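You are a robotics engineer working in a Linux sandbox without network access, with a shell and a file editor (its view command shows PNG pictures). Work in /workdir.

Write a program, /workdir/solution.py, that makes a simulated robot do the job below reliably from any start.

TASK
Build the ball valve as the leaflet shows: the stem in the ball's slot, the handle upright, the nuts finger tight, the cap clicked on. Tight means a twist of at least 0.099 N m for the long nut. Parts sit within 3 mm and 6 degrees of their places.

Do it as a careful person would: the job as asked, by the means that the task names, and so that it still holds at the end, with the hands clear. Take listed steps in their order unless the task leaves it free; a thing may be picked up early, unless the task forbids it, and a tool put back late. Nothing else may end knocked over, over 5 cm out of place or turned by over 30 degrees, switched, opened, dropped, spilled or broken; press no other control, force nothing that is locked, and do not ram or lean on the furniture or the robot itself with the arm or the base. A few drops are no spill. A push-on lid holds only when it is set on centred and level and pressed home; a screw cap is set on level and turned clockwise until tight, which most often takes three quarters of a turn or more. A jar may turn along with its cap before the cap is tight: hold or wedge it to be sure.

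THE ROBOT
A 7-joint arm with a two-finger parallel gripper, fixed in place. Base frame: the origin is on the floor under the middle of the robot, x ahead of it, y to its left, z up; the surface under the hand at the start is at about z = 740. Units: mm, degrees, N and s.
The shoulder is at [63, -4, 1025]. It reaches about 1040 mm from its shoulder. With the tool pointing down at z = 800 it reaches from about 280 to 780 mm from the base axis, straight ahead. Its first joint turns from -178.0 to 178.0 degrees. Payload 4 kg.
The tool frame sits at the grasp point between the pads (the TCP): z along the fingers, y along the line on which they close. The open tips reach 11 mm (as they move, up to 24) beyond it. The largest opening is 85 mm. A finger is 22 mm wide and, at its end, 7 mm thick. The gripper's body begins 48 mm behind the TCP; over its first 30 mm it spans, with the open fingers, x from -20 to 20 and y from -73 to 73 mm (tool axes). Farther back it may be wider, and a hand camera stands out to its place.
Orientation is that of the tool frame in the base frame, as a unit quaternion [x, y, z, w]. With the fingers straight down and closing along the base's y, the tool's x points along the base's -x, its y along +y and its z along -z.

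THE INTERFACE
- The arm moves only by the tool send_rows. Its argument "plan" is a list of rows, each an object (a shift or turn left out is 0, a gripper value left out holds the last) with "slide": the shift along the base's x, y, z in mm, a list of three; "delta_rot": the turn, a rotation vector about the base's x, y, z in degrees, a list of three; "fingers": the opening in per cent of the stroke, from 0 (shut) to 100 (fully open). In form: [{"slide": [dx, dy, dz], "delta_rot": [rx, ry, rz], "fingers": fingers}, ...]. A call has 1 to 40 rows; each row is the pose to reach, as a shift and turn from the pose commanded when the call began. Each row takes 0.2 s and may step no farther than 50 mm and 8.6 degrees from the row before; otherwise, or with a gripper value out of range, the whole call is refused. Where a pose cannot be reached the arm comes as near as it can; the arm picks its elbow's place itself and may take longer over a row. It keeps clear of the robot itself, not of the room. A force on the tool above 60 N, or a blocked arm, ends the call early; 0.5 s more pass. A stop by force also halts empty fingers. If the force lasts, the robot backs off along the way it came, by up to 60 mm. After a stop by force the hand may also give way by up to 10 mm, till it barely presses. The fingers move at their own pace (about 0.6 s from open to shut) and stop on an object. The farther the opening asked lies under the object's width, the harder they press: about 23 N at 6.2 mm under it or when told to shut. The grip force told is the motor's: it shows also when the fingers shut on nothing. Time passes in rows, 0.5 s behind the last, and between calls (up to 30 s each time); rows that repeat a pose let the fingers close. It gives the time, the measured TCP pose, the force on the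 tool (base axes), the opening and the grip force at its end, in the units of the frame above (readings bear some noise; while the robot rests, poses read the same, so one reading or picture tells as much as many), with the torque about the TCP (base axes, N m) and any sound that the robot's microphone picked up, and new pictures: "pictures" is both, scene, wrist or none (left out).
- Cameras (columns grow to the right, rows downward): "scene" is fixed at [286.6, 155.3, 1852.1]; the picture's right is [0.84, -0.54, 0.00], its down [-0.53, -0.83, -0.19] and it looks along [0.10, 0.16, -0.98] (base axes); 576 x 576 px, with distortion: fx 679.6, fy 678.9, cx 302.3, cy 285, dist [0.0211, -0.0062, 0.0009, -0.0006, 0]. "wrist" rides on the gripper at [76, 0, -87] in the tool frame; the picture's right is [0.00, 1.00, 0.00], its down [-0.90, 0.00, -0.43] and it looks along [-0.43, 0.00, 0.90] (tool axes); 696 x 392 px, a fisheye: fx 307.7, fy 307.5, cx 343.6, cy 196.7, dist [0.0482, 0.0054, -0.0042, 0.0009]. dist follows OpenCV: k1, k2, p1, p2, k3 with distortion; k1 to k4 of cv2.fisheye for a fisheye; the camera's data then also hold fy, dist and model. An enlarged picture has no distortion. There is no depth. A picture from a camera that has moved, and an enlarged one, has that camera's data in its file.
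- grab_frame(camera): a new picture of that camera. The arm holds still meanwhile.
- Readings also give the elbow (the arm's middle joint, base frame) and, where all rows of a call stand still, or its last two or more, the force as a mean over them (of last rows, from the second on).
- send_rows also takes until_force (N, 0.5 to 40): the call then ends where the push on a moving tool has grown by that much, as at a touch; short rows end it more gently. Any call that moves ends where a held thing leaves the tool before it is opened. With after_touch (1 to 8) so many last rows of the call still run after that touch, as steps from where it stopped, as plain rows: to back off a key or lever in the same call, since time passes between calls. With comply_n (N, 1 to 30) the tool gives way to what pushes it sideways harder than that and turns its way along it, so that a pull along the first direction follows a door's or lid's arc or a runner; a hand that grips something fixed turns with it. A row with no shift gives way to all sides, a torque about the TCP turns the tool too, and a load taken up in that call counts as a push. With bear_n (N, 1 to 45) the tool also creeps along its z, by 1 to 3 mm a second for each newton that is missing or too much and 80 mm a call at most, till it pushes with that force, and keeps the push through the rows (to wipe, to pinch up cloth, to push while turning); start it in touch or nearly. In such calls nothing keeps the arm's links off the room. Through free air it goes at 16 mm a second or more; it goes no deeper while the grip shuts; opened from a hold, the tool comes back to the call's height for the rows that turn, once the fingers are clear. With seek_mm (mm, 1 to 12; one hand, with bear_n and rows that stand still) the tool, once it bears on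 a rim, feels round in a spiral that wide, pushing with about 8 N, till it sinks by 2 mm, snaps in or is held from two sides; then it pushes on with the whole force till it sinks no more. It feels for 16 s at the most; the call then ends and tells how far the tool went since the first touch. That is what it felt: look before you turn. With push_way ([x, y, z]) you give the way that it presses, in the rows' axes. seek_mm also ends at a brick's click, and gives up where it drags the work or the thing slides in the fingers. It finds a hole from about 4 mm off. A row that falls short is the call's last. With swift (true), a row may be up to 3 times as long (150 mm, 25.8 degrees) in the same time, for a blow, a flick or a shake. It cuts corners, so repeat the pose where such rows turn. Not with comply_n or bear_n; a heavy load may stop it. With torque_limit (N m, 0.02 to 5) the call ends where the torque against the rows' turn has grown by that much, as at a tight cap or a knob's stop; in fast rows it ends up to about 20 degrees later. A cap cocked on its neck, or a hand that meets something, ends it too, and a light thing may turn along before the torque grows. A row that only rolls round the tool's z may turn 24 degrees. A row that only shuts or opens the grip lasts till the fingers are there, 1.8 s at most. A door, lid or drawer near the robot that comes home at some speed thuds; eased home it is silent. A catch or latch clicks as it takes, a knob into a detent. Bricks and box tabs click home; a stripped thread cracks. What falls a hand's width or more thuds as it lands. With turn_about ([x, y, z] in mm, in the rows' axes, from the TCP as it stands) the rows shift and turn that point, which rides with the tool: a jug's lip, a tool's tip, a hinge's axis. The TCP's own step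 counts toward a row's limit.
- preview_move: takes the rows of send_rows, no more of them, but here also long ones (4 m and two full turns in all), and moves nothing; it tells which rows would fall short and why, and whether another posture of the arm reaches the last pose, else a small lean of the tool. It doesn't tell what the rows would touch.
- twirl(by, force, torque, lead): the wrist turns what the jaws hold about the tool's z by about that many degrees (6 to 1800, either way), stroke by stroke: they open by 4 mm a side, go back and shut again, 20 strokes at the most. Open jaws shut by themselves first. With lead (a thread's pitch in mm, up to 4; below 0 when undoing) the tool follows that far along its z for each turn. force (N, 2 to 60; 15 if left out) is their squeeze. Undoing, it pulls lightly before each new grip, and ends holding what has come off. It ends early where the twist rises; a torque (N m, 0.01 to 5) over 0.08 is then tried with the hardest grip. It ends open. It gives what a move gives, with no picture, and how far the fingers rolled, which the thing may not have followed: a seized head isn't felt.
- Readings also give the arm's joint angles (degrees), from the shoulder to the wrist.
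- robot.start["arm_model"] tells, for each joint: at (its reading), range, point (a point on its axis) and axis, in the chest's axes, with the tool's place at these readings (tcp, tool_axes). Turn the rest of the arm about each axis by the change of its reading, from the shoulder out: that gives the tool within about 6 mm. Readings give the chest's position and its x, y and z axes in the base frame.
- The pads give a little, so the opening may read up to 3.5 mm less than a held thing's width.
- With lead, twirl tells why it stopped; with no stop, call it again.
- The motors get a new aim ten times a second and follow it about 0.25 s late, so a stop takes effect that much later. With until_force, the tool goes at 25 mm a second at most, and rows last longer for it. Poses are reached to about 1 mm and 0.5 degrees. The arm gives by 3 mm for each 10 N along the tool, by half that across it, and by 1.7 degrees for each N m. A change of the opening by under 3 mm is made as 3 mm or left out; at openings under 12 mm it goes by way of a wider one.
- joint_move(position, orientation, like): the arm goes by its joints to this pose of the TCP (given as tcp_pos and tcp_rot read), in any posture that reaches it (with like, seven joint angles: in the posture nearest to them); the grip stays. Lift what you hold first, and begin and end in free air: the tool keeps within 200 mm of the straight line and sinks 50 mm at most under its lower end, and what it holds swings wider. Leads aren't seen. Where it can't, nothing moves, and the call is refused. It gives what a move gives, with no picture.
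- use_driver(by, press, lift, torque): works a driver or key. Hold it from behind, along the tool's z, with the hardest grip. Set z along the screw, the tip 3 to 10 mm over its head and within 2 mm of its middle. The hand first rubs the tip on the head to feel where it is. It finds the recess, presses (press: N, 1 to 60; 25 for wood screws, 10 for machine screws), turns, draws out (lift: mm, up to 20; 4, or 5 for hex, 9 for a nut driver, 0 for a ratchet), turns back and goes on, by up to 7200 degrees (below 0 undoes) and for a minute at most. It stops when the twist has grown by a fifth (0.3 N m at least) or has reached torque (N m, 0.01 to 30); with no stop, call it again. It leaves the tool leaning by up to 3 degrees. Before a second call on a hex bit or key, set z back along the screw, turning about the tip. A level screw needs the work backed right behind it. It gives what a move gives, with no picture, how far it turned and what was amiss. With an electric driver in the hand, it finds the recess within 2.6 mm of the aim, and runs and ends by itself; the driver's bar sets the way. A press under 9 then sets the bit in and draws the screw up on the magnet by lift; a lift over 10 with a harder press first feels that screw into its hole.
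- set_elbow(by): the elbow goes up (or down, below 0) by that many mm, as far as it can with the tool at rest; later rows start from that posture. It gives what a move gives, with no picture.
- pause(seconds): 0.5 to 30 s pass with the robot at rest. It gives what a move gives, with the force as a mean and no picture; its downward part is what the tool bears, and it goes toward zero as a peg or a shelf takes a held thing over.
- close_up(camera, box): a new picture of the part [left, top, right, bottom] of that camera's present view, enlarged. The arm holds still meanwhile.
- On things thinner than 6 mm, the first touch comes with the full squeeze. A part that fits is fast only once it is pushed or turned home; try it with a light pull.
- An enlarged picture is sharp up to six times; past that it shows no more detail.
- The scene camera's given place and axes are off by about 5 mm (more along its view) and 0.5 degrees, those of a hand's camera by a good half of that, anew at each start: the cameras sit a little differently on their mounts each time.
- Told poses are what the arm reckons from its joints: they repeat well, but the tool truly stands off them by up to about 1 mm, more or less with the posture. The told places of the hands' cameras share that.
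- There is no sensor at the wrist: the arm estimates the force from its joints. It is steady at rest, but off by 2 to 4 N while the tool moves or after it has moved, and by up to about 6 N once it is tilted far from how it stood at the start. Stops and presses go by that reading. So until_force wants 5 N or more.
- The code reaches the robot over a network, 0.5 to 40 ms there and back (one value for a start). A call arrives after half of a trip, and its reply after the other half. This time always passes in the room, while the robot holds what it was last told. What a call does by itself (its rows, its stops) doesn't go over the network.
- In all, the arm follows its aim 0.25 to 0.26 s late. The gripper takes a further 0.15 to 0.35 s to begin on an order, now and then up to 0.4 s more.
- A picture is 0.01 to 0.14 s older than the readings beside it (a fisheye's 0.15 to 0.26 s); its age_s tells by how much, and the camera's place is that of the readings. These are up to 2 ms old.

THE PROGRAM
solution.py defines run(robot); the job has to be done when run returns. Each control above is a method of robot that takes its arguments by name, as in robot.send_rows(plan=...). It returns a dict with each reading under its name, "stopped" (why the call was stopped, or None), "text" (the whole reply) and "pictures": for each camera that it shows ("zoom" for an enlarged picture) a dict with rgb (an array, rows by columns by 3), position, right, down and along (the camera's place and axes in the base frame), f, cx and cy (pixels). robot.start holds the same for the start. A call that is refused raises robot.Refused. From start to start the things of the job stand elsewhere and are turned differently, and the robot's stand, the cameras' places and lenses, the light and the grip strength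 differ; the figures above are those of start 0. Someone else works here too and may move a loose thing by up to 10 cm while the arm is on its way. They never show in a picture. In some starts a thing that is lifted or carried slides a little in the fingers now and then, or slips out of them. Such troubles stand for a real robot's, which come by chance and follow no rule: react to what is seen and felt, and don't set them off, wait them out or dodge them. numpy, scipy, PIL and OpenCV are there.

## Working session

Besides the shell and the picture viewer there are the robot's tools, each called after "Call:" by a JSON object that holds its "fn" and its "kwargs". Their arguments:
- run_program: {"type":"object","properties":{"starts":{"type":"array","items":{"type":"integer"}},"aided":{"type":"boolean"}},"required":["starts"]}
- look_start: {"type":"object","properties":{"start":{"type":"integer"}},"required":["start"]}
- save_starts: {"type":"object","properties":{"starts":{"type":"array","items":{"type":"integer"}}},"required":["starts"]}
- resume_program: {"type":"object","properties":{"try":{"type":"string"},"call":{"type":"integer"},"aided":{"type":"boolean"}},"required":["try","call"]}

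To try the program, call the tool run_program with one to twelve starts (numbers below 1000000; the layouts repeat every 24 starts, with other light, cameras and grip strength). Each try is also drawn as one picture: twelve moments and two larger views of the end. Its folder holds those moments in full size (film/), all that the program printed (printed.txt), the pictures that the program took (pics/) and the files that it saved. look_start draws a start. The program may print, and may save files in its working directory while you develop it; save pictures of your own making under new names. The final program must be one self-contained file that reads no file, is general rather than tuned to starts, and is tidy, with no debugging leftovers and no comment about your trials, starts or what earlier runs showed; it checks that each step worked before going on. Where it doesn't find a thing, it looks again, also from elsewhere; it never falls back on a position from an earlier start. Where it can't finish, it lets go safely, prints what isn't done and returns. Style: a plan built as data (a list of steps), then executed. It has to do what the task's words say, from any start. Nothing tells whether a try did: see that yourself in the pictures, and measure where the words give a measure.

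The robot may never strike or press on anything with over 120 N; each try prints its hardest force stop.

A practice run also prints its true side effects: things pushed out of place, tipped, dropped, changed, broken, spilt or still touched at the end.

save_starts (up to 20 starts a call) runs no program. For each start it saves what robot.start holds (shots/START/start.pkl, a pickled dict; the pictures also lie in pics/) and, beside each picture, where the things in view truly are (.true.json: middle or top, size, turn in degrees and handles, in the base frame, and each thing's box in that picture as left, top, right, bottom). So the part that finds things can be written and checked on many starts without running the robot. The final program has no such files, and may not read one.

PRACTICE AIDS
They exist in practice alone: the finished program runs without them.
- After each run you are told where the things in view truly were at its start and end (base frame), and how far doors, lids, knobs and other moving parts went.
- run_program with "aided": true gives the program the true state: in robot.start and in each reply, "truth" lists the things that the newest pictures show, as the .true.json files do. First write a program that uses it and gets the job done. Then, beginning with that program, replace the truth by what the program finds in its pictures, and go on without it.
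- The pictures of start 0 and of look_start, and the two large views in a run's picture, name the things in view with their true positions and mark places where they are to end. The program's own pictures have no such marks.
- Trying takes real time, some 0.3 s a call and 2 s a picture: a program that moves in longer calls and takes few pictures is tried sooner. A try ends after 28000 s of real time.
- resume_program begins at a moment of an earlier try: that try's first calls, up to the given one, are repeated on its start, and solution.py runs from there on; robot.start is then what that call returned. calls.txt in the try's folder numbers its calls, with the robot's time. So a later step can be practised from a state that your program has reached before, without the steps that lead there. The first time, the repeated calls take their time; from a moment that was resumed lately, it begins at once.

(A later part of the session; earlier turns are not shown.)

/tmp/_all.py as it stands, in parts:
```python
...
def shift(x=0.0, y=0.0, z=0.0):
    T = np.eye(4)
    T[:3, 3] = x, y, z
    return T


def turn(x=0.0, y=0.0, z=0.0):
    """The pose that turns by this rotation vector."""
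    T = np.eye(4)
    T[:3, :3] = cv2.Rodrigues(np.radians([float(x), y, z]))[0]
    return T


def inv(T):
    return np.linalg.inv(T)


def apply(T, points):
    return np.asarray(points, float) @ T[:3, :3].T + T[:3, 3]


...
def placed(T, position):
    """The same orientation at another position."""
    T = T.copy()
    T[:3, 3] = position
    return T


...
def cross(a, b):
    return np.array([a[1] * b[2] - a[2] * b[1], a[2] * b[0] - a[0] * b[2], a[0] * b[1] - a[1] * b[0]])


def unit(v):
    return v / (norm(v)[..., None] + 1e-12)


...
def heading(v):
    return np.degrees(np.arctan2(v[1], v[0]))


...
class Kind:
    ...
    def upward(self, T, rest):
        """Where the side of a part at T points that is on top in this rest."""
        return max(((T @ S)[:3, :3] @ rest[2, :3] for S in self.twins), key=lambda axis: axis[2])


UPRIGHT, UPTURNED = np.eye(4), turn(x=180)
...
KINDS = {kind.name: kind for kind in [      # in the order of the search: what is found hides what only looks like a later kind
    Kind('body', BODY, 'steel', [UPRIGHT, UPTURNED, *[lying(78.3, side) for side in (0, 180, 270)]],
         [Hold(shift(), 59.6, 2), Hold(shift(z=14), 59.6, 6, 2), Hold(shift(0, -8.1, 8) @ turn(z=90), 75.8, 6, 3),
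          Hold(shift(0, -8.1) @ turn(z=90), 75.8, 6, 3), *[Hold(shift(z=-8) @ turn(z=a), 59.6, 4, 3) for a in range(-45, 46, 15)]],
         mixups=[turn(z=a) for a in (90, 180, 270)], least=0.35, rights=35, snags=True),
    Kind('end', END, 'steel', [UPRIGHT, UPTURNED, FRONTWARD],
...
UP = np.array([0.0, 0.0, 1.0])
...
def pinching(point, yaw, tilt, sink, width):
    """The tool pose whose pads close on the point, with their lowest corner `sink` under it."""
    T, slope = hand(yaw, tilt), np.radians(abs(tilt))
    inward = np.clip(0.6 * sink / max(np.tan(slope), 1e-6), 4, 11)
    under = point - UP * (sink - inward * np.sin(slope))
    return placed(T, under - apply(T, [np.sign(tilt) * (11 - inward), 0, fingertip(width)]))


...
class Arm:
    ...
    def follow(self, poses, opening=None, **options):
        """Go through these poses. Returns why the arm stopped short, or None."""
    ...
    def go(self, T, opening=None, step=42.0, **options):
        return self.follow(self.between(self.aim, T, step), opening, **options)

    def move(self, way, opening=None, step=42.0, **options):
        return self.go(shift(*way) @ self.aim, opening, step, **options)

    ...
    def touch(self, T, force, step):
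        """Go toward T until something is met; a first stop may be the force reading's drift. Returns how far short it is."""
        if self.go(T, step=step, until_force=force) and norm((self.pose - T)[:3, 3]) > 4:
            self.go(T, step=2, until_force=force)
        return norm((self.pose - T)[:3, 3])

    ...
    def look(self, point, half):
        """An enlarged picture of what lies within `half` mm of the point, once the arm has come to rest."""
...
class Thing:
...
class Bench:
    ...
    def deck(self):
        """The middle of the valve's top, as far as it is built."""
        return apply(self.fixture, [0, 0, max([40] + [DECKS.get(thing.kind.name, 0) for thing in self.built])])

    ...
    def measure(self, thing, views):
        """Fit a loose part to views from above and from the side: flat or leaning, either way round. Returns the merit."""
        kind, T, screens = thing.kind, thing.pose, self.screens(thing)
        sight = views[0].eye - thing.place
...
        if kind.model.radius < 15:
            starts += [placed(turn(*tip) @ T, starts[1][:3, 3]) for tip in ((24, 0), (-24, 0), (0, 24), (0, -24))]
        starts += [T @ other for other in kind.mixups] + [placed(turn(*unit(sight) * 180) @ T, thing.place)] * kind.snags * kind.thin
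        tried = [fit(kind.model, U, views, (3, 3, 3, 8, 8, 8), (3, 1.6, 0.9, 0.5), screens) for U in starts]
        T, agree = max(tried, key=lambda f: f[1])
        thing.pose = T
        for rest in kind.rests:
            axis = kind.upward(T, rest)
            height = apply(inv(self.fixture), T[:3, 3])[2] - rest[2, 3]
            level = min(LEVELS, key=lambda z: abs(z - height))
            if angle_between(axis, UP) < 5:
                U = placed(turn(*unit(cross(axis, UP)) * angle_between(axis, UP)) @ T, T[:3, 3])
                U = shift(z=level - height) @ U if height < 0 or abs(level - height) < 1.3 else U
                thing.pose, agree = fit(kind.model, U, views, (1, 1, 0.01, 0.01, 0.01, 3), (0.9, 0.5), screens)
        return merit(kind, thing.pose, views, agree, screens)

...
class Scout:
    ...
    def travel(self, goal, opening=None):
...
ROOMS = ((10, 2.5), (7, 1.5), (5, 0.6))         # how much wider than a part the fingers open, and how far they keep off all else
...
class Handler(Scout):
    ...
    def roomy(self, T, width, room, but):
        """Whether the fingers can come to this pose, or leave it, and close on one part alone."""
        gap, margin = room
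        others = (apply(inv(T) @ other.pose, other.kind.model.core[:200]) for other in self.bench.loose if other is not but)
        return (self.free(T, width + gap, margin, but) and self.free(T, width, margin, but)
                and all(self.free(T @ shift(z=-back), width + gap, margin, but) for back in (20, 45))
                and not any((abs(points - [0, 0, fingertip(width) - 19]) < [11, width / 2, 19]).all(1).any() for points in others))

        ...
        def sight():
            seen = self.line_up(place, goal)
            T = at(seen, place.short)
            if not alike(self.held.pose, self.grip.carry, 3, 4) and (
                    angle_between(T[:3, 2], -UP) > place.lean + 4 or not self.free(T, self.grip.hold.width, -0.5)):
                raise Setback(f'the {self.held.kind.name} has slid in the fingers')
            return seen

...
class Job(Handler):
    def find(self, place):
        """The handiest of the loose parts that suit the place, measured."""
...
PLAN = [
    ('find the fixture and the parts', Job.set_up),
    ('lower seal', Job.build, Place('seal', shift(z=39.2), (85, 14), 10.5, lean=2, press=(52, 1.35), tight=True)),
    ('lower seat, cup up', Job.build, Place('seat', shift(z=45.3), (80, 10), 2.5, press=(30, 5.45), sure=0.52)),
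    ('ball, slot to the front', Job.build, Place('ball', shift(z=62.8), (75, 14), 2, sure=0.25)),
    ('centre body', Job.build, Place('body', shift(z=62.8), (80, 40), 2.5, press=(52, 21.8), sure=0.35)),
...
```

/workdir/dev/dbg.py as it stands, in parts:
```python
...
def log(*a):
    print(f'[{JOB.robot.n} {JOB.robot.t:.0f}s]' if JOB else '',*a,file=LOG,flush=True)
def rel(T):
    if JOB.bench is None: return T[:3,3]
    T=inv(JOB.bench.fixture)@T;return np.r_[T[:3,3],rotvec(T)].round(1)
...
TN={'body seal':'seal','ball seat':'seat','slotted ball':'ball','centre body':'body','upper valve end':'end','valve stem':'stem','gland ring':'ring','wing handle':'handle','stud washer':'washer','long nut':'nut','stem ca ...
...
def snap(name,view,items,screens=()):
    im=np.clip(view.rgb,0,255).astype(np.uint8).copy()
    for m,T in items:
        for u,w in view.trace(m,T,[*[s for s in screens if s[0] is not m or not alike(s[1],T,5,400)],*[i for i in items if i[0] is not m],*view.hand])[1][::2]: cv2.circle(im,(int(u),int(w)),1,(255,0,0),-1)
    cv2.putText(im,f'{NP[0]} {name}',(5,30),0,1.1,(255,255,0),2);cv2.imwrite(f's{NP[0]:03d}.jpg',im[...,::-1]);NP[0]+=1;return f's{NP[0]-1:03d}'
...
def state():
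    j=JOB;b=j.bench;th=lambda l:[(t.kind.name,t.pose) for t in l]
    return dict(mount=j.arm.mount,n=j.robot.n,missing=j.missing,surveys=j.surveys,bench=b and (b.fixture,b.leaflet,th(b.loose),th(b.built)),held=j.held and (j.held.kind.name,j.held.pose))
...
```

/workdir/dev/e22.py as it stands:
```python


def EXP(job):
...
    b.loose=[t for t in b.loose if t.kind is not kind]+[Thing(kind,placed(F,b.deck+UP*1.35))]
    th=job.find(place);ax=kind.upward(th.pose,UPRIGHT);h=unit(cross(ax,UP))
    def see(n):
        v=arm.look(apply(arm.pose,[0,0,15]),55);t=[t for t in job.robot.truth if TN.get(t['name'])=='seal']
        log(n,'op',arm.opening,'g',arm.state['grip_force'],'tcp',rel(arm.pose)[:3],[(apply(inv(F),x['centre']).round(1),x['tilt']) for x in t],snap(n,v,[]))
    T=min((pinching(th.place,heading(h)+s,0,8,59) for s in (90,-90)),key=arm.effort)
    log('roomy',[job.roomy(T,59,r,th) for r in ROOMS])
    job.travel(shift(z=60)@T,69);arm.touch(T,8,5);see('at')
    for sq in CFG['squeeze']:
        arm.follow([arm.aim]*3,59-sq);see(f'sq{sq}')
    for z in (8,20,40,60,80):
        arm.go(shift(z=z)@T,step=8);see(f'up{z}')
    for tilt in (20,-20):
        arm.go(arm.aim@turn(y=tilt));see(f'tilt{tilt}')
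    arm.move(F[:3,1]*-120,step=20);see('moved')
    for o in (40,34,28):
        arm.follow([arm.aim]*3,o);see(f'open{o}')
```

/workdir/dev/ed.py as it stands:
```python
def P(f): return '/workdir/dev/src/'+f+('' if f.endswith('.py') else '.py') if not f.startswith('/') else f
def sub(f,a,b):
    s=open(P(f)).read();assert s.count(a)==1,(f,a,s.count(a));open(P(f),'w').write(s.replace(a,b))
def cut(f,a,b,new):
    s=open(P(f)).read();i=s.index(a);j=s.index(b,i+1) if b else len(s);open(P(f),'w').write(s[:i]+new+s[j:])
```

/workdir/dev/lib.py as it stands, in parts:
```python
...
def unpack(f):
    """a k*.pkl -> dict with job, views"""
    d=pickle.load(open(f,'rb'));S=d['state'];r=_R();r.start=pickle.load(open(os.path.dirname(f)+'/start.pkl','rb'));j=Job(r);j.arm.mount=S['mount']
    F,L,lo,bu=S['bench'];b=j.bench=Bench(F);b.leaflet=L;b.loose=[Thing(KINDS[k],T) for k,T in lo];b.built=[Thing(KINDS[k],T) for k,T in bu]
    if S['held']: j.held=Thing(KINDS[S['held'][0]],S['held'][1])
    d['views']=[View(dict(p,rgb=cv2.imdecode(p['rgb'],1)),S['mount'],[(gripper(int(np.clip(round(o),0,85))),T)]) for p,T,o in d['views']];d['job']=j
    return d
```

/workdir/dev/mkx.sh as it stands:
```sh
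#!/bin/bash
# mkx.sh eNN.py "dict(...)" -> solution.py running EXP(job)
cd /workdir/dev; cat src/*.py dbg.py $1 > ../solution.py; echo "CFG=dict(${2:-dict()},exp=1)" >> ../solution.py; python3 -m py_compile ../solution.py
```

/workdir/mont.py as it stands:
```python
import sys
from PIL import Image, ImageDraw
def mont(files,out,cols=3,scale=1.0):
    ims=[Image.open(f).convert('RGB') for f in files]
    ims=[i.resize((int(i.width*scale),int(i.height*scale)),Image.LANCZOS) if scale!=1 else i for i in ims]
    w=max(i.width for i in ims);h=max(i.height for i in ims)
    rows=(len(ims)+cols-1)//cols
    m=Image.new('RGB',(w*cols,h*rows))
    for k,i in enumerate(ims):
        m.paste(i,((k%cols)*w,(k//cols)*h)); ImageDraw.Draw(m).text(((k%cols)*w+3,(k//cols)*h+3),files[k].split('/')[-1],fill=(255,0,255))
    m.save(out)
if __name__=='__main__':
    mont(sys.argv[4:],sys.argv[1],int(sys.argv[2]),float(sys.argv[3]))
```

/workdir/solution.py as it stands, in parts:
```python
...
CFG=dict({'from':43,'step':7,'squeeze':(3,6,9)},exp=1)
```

Call:
{"fn": "resume_program", "kwargs": {"try": "043_start104", "call": 314, "aided": true}}

```text
start 104: the program crashed; ended at 537 s after 14 calls; force stops 0; side effects: none; picture: runs/045_start104/film.png
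truly, at the start (base frame, mm): body seal middle [256.0, 636.0, 755.0], turned -47.0 degrees; body seal middle [191.0, 692.0, 755.0], turned -45.0 degrees; ball seat middle [390.0, 560.0, 746.0], turned 21.0 degrees; ball seat middle [123.0, 652.0, 745.0], turned -43.0 degrees; slotted ball middle [119.0, 453.0, 756.0], turned -68.0 degrees; centre body middle [2.0, 703.0, 763.0], turned 64.0 degrees; upper valve end middle [103.0, 808.0, 755.0], turned 142.0 degrees; stud washer middle [470.0, 368.0, 747.0], turned -53.0 degrees; stud washer middle [523.0, 368.0, 755.0], turned -45.0 degrees; stud washer middle [551.0, 303.0, 747.0], turned -40.0 degrees; stud washer middle [594.0, 297.0, 755.0], turned -45.0 degrees; valve stem middle [366.0, 285.0, 752.0], turned -45.0 degrees; gland ring middle [406.0, 252.0, 757.0], turned -45.0 degrees; wing handle middle [443.0, 215.0, 781.0], turned -45.0 degrees; long nut middle [260.0, 374.0, 746.0], turned 5.0 degrees; long nut middle [253.0, 281.0, 746.0], turned 31.0 degrees
truly, at the end (base frame, mm): body seal middle [329.0, 471.0, 779.0], turned -45.0 degrees; body seal middle [325.0, 506.0, 805.0], turned -82.0 degrees; ball seat middle [329.0, 471.0, 786.0], turned 31.0 degrees; ball seat middle [329.0, 471.0, 820.0], turned -46.0 degrees; slotted ball middle [329.0, 471.0, 803.0], turned -45.0 degrees; centre body middle [326.0, 467.0, 804.0], turned -45.0 degrees; upper valve end middle [103.0, 808.0, 755.0], turned 142.0 degrees; stud washer middle [470.0, 368.0, 747.0], turned -53.0 degrees; stud washer middle [523.0, 368.0, 755.0], turned -45.0 degrees; stud washer middle [551.0, 303.0, 747.0], turned -40.0 degrees; stud washer middle [594.0, 297.0, 755.0], turned -45.0 degrees; valve stem middle [297.0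, 439.0, 802.0], turned -45.0 degrees; gland ring middle [406.0, 252.0, 757.0], turned -45.0 degrees; wing handle middle [443.0, 215.0, 781.0], turned -45.0 degrees; long nut middle [260.0, 374.0, 746.0], turned 5.0 degrees; long nut middle [253.0, 281.0, 746.0], turned 31.0 degrees
Traceback (most recent call last):
  File "solution.py", line 2014, in run
    if 'exp' in cfg: return EXP(job)
                            ~~~^^^^^
  File "solution.py", line 2028, in EXP
    th=job.find(place);ax=kind.upward(th.pose,UPRIGHT);h=unit(cross(ax,UP))
  File "solution.py", line 1547, in find
    if self.locate(thing):
       ~~~~~~~~~~~^^^^^^^
  File "solution.py", line 1200, in locate
    if bench.measure(thing, [top, self.peek(thing.place, close, 38, facing, thing)]) > kind.least:
       ~~~~~~~~~~~~~^^^^^^^^^^^^^^^^^^^^^^^^^^^^^^^^^^^^^^^^^^^^^^^^^^^^^^^^^^^^^^^^
  File "solution.py", line 1886, in g
    try: r=o(s,*a,**k)
           ~^^^^^^^^^^
  File "solution.py", line 965, in measure
    starts = [shift(*sight * rise / sight[2]) @ T for rise in (0, 4, 8) + (-6, -12, -18, 14) * (kind.snags and thing.top > self.deck[2])]
                                                                          ~~~~~~~~~~~~~~~~~~~^~~~~~~~~~~~~~~~~~~~~~~~~~~~~~~~~~~~~~~~~~~
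TypeError: can't multiply sequence by non-int of type 'numpy.bool'
```

```bash
cd /workdir/dev; cat > /tmp/e.py <<'EOF'
from ed import *
sub('e_world',"        starts = [shift(*sight * rise / sight[2]) @ T for rise in (0, 4, 8) + (-6, -12, -18, 14) * (kind.snags and thing.top > self.deck[2])]",
"""        rises = (0, 4, 8, 14, -6, -12, -18) if kind.snags and thing.top > self.deck[2] + 5 else (0, 4, 8)
        starts = [shift(*sight * rise / sight[2]) @ T for rise in rises]""")
EOF
PYTHONPATH=.:$PYTHONPATH python3 /tmp/e.py; python3 - <<'EOF'
from lib import *
for n in ('003','005','008'):
    d=unpack(f'../runs/044_start99/k{n}_measure.pkl');b=d['job'].bench;th=[t for t in b.loose if t.kind.name=='seal'][0];th.pose=d['pre']
    print(round(b.measure(th,d['views']),2),(inv(b.fixture)@th.pose)[:3,3])
EOF
./mkx.sh e22.py "{'from':43,'step':7,'squeeze':(3,6,9)}"
```

```text
0.71 [29.02 21.7  66.98]
0.7 [28.58 21.65 67.21]
0.69 [28.83 21.07 67.31]
```

Call:
{"fn": "resume_program", "kwargs": {"try": "043_start104", "call": 314, "aided": true}}

```text
start 104: the program ran to its end; ended at 630 s after 85 calls; force stops 0; side effects: none; picture: runs/046_start104/film.png
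truly, at the start (base frame, mm): body seal middle [256.0, 636.0, 755.0], turned -47.0 degrees; body seal middle [191.0, 692.0, 755.0], turned -45.0 degrees; ball seat middle [390.0, 560.0, 746.0], turned 21.0 degrees; ball seat middle [123.0, 652.0, 745.0], turned -43.0 degrees; slotted ball middle [119.0, 453.0, 756.0], turned -68.0 degrees; centre body middle [2.0, 703.0, 763.0], turned 64.0 degrees; upper valve end middle [103.0, 808.0, 755.0], turned 142.0 degrees; stud washer middle [470.0, 368.0, 747.0], turned -53.0 degrees; stud washer middle [523.0, 368.0, 755.0], turned -45.0 degrees; stud washer middle [551.0, 303.0, 747.0], turned -40.0 degrees; stud washer middle [594.0, 297.0, 755.0], turned -45.0 degrees; valve stem middle [366.0, 285.0, 752.0], turned -45.0 degrees; gland ring middle [406.0, 252.0, 757.0], turned -45.0 degrees; wing handle middle [443.0, 215.0, 781.0], turned -45.0 degrees; long nut middle [260.0, 374.0, 746.0], turned 5.0 degrees; long nut middle [253.0, 281.0, 746.0], turned 31.0 degrees
truly, at the end (base frame, mm): body seal middle [329.0, 471.0, 779.0], turned -45.0 degrees; body seal middle [240.0, 569.0, 745.0], turned -80.0 degrees; ball seat middle [329.0, 471.0, 786.0], turned 31.0 degrees; ball seat middle [329.0, 471.0, 820.0], turned -46.0 degrees; slotted ball middle [329.0, 471.0, 803.0], turned -45.0 degrees; centre body middle [326.0, 467.0, 804.0], turned -45.0 degrees; upper valve end middle [103.0, 808.0, 755.0], turned 142.0 degrees; stud washer middle [470.0, 368.0, 747.0], turned -53.0 degrees; stud washer middle [523.0, 368.0, 755.0], turned -45.0 degrees; stud washer middle [551.0, 303.0, 747.0], turned -40.0 degrees; stud washer middle [594.0, 297.0, 755.0], turned -45.0 degrees; valve stem middle [297.0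, 439.0, 802.0], turned -45.0 degrees; gland ring middle [406.0, 252.0, 757.0], turned -45.0 degrees; wing handle middle [443.0, 215.0, 781.0], turned -45.0 degrees; long nut middle [260.0, 374.0, 746.0], turned 5.0 degrees; long nut middle [253.0, 281.0, 746.0], turned 31.0 degrees
```

```bash
cd /workdir; sed 's/array//g' runs/046_start104/log.txt | cut -c1-220 | head -40; python3 mont.py /tmp/a.png 5 0.36 $(ls runs/046_start104/s0*.jpg | tail -15)
```

```text
[302 510s]  spot seal [0.01] 4cpu s000
[305 519s]  spot seal [0.26] 5cpu s001
[329 551s]  spot end [0.41] 6cpu 
[329 551s]  spot seal [0.86] 1cpu 
[329 551s]  spot handle [0.57] 5cpu 
[329 551s]  spot ring [0.71] 8cpu 
[329 551s]  spot washer [0.95, 0.93, 0.92, 0.92] 2cpu 
[329 551s]  spot nut [0.82, 0.77, 0.75, 0.56] 11cpu 
[329 551s]  spot cap [0.5] 18cpu 
[329 551s] survey 51cpu end[169, 178] seal[-133, 7] handle[261, -99] ring[209, -100] washer[173, 28] washer[310, 64] washer[276, 40] washer[211, 68] nut[20, -116] nut[81, -187] nut[248, -157] nut[389, 52] cap[300, -87] l
[332 584s]  spot seal [0.83] 0cpu s002
[336 589s]  measure seal 0.78 [-133.2    6.     5.    -0.7    9.  -136.3] fits [0.78, 0.78, 0.78, 0.79] true-est [-1.32 -0.09  0.77] tilt 173 yaw -34 0cpu s003
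[336 589s] roomy [False, False, False]
[340 596s] at op 69.1 g 0.5 tcp [-133.5    5.5   17.6] [(([-1.6,  0.2, 39.6]), 0), (([-134.6,    5.9,    5.8]), 173)] s004
[343 599s] sq3 op 56.9 g 1.9 tcp [-132.9    6.8   20.7] [(([-1.6,  0.2, 39.6]), 0), (([-132.4,    6.6,    5.8]), 173)] s005
[346 601s] sq6 op 51.6 g 3.2 tcp [-132.5    7.5   21.7] [(([-1.6,  0.2, 39.6]), 0), (([-132.4,    6.6,    5.8]), 173)] s006
[347 603s]    ! send_rows stopped in row 3: the held thing left the tool; the commanded pose is now the measured one J 
[349 604s] sq9 op 50.4 g 0.3 tcp [-133.2    7.2   22.1] [(([-1.6,  0.2, 39.6]), 0), (([-133.9,    6.6,    5.8]), 173)] s007
[352 606s] up8 op 50.4 g 1.2 tcp [-134.1    6.2   24.1] [(([-1.6,  0.2, 39.6]), 0), (([-134.6,    5.9,    5.8]), 173)] s008
[355 608s] up20 op 49.9 g 0.0 tcp [-133.8    6.    36. ] [(([-1.6,  0.2, 39.6]), 0), (([-133.9,    6.6,    5.8]), 173)] s009
[358 610s] up40 op 49.9 g 0.0 tcp [-133.     6.4   55.5] [(([-1.6,  0.2, 39.6]), 0), (([-133.9,    6.6,    5.8]), 173)] s010
[361 612s] up60 op 49.9 g 0.0 tcp [-133.6    6.3   75.7] [(([-1.6,  0.2, 39.6]), 0), (([-133.9,    6.6,    5.8]), 173)] s011
[364 615s] up80 op 49.9 g 0.0 tcp [-133.9    5.8   95.8] [(([-1.6,  0.2, 39.6]), 0), (([-133.9,    6.6,    5.8]), 173)] s012
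[367 617s] tilt20 op 49.9 g 0.1 tcp [-133.8    6.1   95.7] [(([-1.6,  0.2, 39.6]), 0), (([-133.9,    6.6,    5.8]), 173)] s013
[370 619s] tilt-20 op 49.9 g 0.1 tcp [-133.5    6.5   96.3] [(([-1.6,  0.2, 39.6]), 0), (([-133.9,    6.6,    5.8]), 173)] s014
[373 622s] moved op 49.9 g 0.1 tcp [-133.5 -113.9   95.7] [(([-1.6,  0.2, 39.6]), 0), (([-133.9,    6.6,    5.8]), 173)] s015
[376 624s] open40 op 40.0 g 0.1 tcp [-133.5 -113.9   95.7] [(([-1.6,  0.2, 39.6]), 0), (([-133.9,    6.6,    5.8]), 173)] s016
[379 627s] open34 op 34.0 g 0.1 tcp [-133.5 -113.9   95.7] [(([-1.6,  0.2, 39.6]), 0), (([-133.9,    6.6,    5.8]), 173)] s017
[382 630s] open28 op 28.1 g 0.1 tcp [-133.5 -113.9   95.7] [(([-1.6,  0.2, 39.6]), 0), (([-133.9,    6.6,    5.8]), 173)] s018
```

View /tmp/a.png

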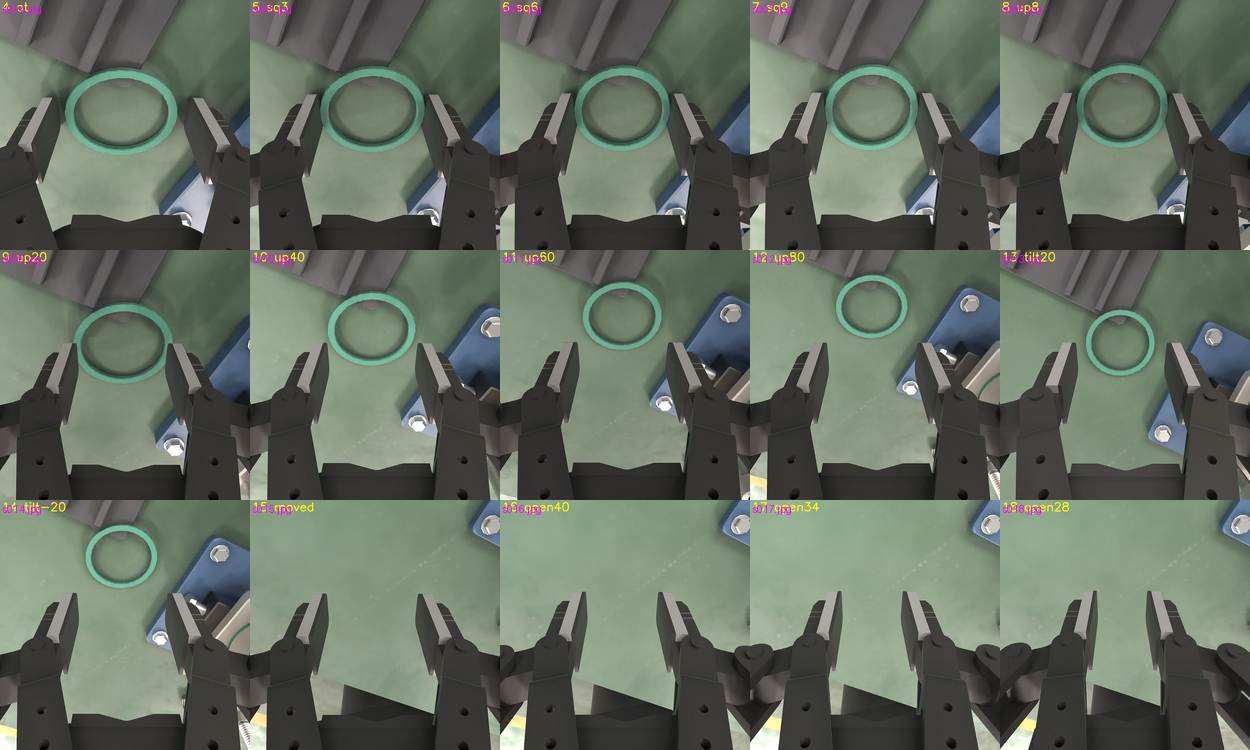

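```bash
cd /workdir/dev; cat > e22.py <<'EOF'


def EXP(job):
    arm=job.arm;b=job.bench;F=b.fixture;place=PLAN[7][2];kind=KINDS['seal'];arm.state=job.robot.pause(seconds=0.5);arm.aim=arm.pose
    b.loose=[t for t in b.loose if t.kind is not kind]+[Thing(kind,placed(F,b.deck+UP*1.35))]
    th=job.find(place);ax=kind.upward(th.pose,UPRIGHT);h=unit(cross(ax,UP))
    def see(n):
        v=arm.look(apply(arm.pose,[0,0,15]),55);t=[t for t in job.robot.truth if TN.get(t['name'])=='seal']
        log(n,'op',arm.opening,'g',arm.state['grip_force'],'tcp',rel(arm.pose)[:3],[(apply(inv(F),x['centre']).round(1),x['tilt']) for x in t if abs(x['centre'][2]-779)>1],snap(n,v,[]))
    T=min((pinching(th.place,heading(h)+s,0,10,59) for s in (90,-90)),key=arm.effort)
    log('roomy',[job.roomy(T,59,r,th) for r in ROOMS])
    job.travel(shift(z=60)@T,69);arm.touch(T,8,5);see('at')
    for sq in CFG['squeeze']:
        arm.follow([arm.aim]*3,59-sq);see(f'sq{sq}')
    for z in (8,20,40,60,80):
        arm.go(shift(z=z)@T,step=8);see(f'up{z}')
    arm.move(F[:3,1]*-120,step=20);see('moved')
    for tilt in (20,-20):
        arm.go(arm.aim@turn(y=tilt));see(f'tilt{tilt}')
    for o in (51,48,44,38):
        arm.follow([arm.aim]*3,o);see(f'open{o}')
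EOF
./mkx.sh e22.py "{'from':43,'step':7,'squeeze':(4.5,)}"
```

```text
(no output)
```

Call:
{"fn": "resume_program", "kwargs": {"try": "043_start104", "call": 321, "aided": true}}

```text
start 104: the program crashed; ended at 597 s after 37 calls; force stops 0; side effects: none; picture: runs/047_start104/film.png
truly, at the start (base frame, mm): body seal middle [256.0, 636.0, 755.0], turned -47.0 degrees; body seal middle [191.0, 692.0, 755.0], turned -45.0 degrees; ball seat middle [390.0, 560.0, 746.0], turned 21.0 degrees; ball seat middle [123.0, 652.0, 745.0], turned -43.0 degrees; slotted ball middle [119.0, 453.0, 756.0], turned -68.0 degrees; centre body middle [2.0, 703.0, 763.0], turned 64.0 degrees; upper valve end middle [103.0, 808.0, 755.0], turned 142.0 degrees; stud washer middle [470.0, 368.0, 747.0], turned -53.0 degrees; stud washer middle [523.0, 368.0, 755.0], turned -45.0 degrees; stud washer middle [551.0, 303.0, 747.0], turned -40.0 degrees; stud washer middle [594.0, 297.0, 755.0], turned -45.0 degrees; valve stem middle [366.0, 285.0, 752.0], turned -45.0 degrees; gland ring middle [406.0, 252.0, 757.0], turned -45.0 degrees; wing handle middle [443.0, 215.0, 781.0], turned -45.0 degrees; long nut middle [260.0, 374.0, 746.0], turned 5.0 degrees; long nut middle [253.0, 281.0, 746.0], turned 31.0 degrees
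truly, at the end (base frame, mm): body seal middle [329.0, 471.0, 779.0], turned -45.0 degrees; body seal middle [328.0, 472.0, 827.0], turned -63.0 degrees; ball seat middle [329.0, 471.0, 786.0], turned 31.0 degrees; ball seat middle [329.0, 471.0, 820.0], turned -46.0 degrees; slotted ball middle [329.0, 471.0, 803.0], turned -45.0 degrees; centre body middle [326.0, 467.0, 804.0], turned -45.0 degrees; upper valve end middle [103.0, 808.0, 755.0], turned 142.0 degrees; stud washer middle [470.0, 368.0, 747.0], turned -53.0 degrees; stud washer middle [523.0, 368.0, 755.0], turned -45.0 degrees; stud washer middle [551.0, 303.0, 747.0], turned -40.0 degrees; stud washer middle [594.0, 297.0, 755.0], turned -45.0 degrees; valve stem middle [297.0, 439.0, 802.0], turned -45.0 degrees; gland ring middle [406.0, 252.0, 757.0], turned -45.0 degrees; wing handle middle [443.0, 215.0, 781.0], turned -45.0 degrees; long nut middle [260.0, 374.0, 746.0], turned 5.0 degrees; long nut middle [253.0, 281.0, 746.0], turned 31.0 degrees
Traceback (most recent call last):
  File "solution.py", line 2015, in run
    if 'exp' in cfg: return EXP(job)
                            ~~~^^^^^
  File "solution.py", line 2029, in EXP
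    th=job.find(place);ax=kind.upward(th.pose,UPRIGHT);h=unit(cross(ax,UP))
  File "solution.py", line 1550, in find
    raise Setback(f'no {kind.name} was found')
<run_path>.Setback: no seal was found
```

```bash
cd /workdir; sed 's/array//g' runs/047_start104/log.txt | cut -c1-200 | head -40; python3 mont.py /tmp/a.png 5 0.36 $(ls runs/047_start104/s0*.jpg | tail -15)
```

```text
[301 519s]  spot seal [0.22] 4cpu s000
[304 526s]  spot seal [0.25] 5cpu s001
[328 558s]  spot end [0.41] 6cpu 
[328 558s]  spot seal [0.28] 26cpu 
[328 558s]  spot handle [0.52] 5cpu 
[328 558s]  spot ring [0.72] 9cpu 
[328 558s]  spot washer [0.95, 0.93, 0.92, 0.92] 2cpu 
[328 558s]  spot nut [0.78, 0.75, 0.73, 0.54] 11cpu 
[328 558s]  spot cap [0.51] 18cpu 
[328 558s] survey 76cpu end[170, 178] seal[-2, 3] handle[258, -99] ring[210, -100] washer[173, 28] washer[276, 40] washer[310, 67] washer[211, 68] nut[20, -116] nut[81, -187] nut[249, -157] nut[389, 5
[331 590s]  spot seal [0.21] 3cpu s002
[334 597s]  spot seal [0.14] 5cpu s003
```

View /tmp/a.png

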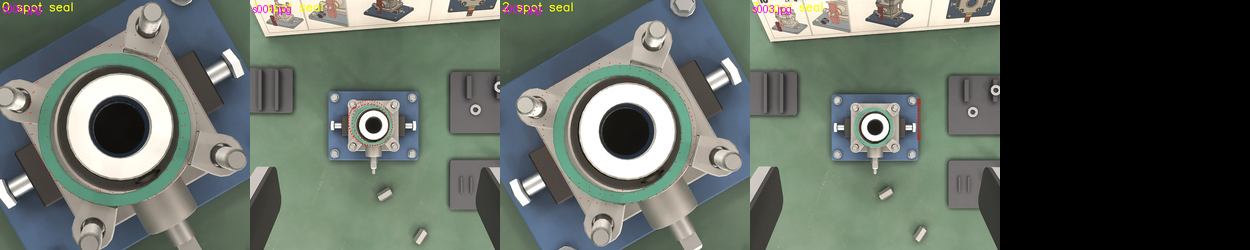

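```bash
cd /workdir; wc -l dev/src/*.py; cat dev/mk.sh; cat dev/ed.py; ls
```

```text
  208 dev/src/a_geom.py
  144 dev/src/b_models.py
  278 dev/src/c_view.py
  243 dev/src/d_arm.py
  127 dev/src/e_world.py
  221 dev/src/f_job.py
  272 dev/src/g_build.py
  337 dev/src/h_job.py
 1830 total
#!/bin/bash
# mk.sh "dict(...)"  -> solution.py with the dev harness
cd /workdir/dev; cat src/*.py dbg.py > ../solution.py; echo "CFG=${1:-dict()}" >> ../solution.py; python3 -m py_compile ../solution.py
def P(f): return '/workdir/dev/src/'+f+('' if f.endswith('.py') else '.py') if not f.startswith('/') else f
def sub(f,a,b):
    s=open(P(f)).read();assert s.count(a)==1,(f,a,s.count(a));open(P(f),'w').write(s.replace(a,b))
def cut(f,a,b,new):
    s=open(P(f)).read();i=s.index(a);j=s.index(b,i+1) if b else len(s);open(P(f),'w').write(s[:i]+new+s[j:])
__pycache__
dev
lg.sh
m.sh
mont.py
pics
runs
shots
solution.py
start0
```

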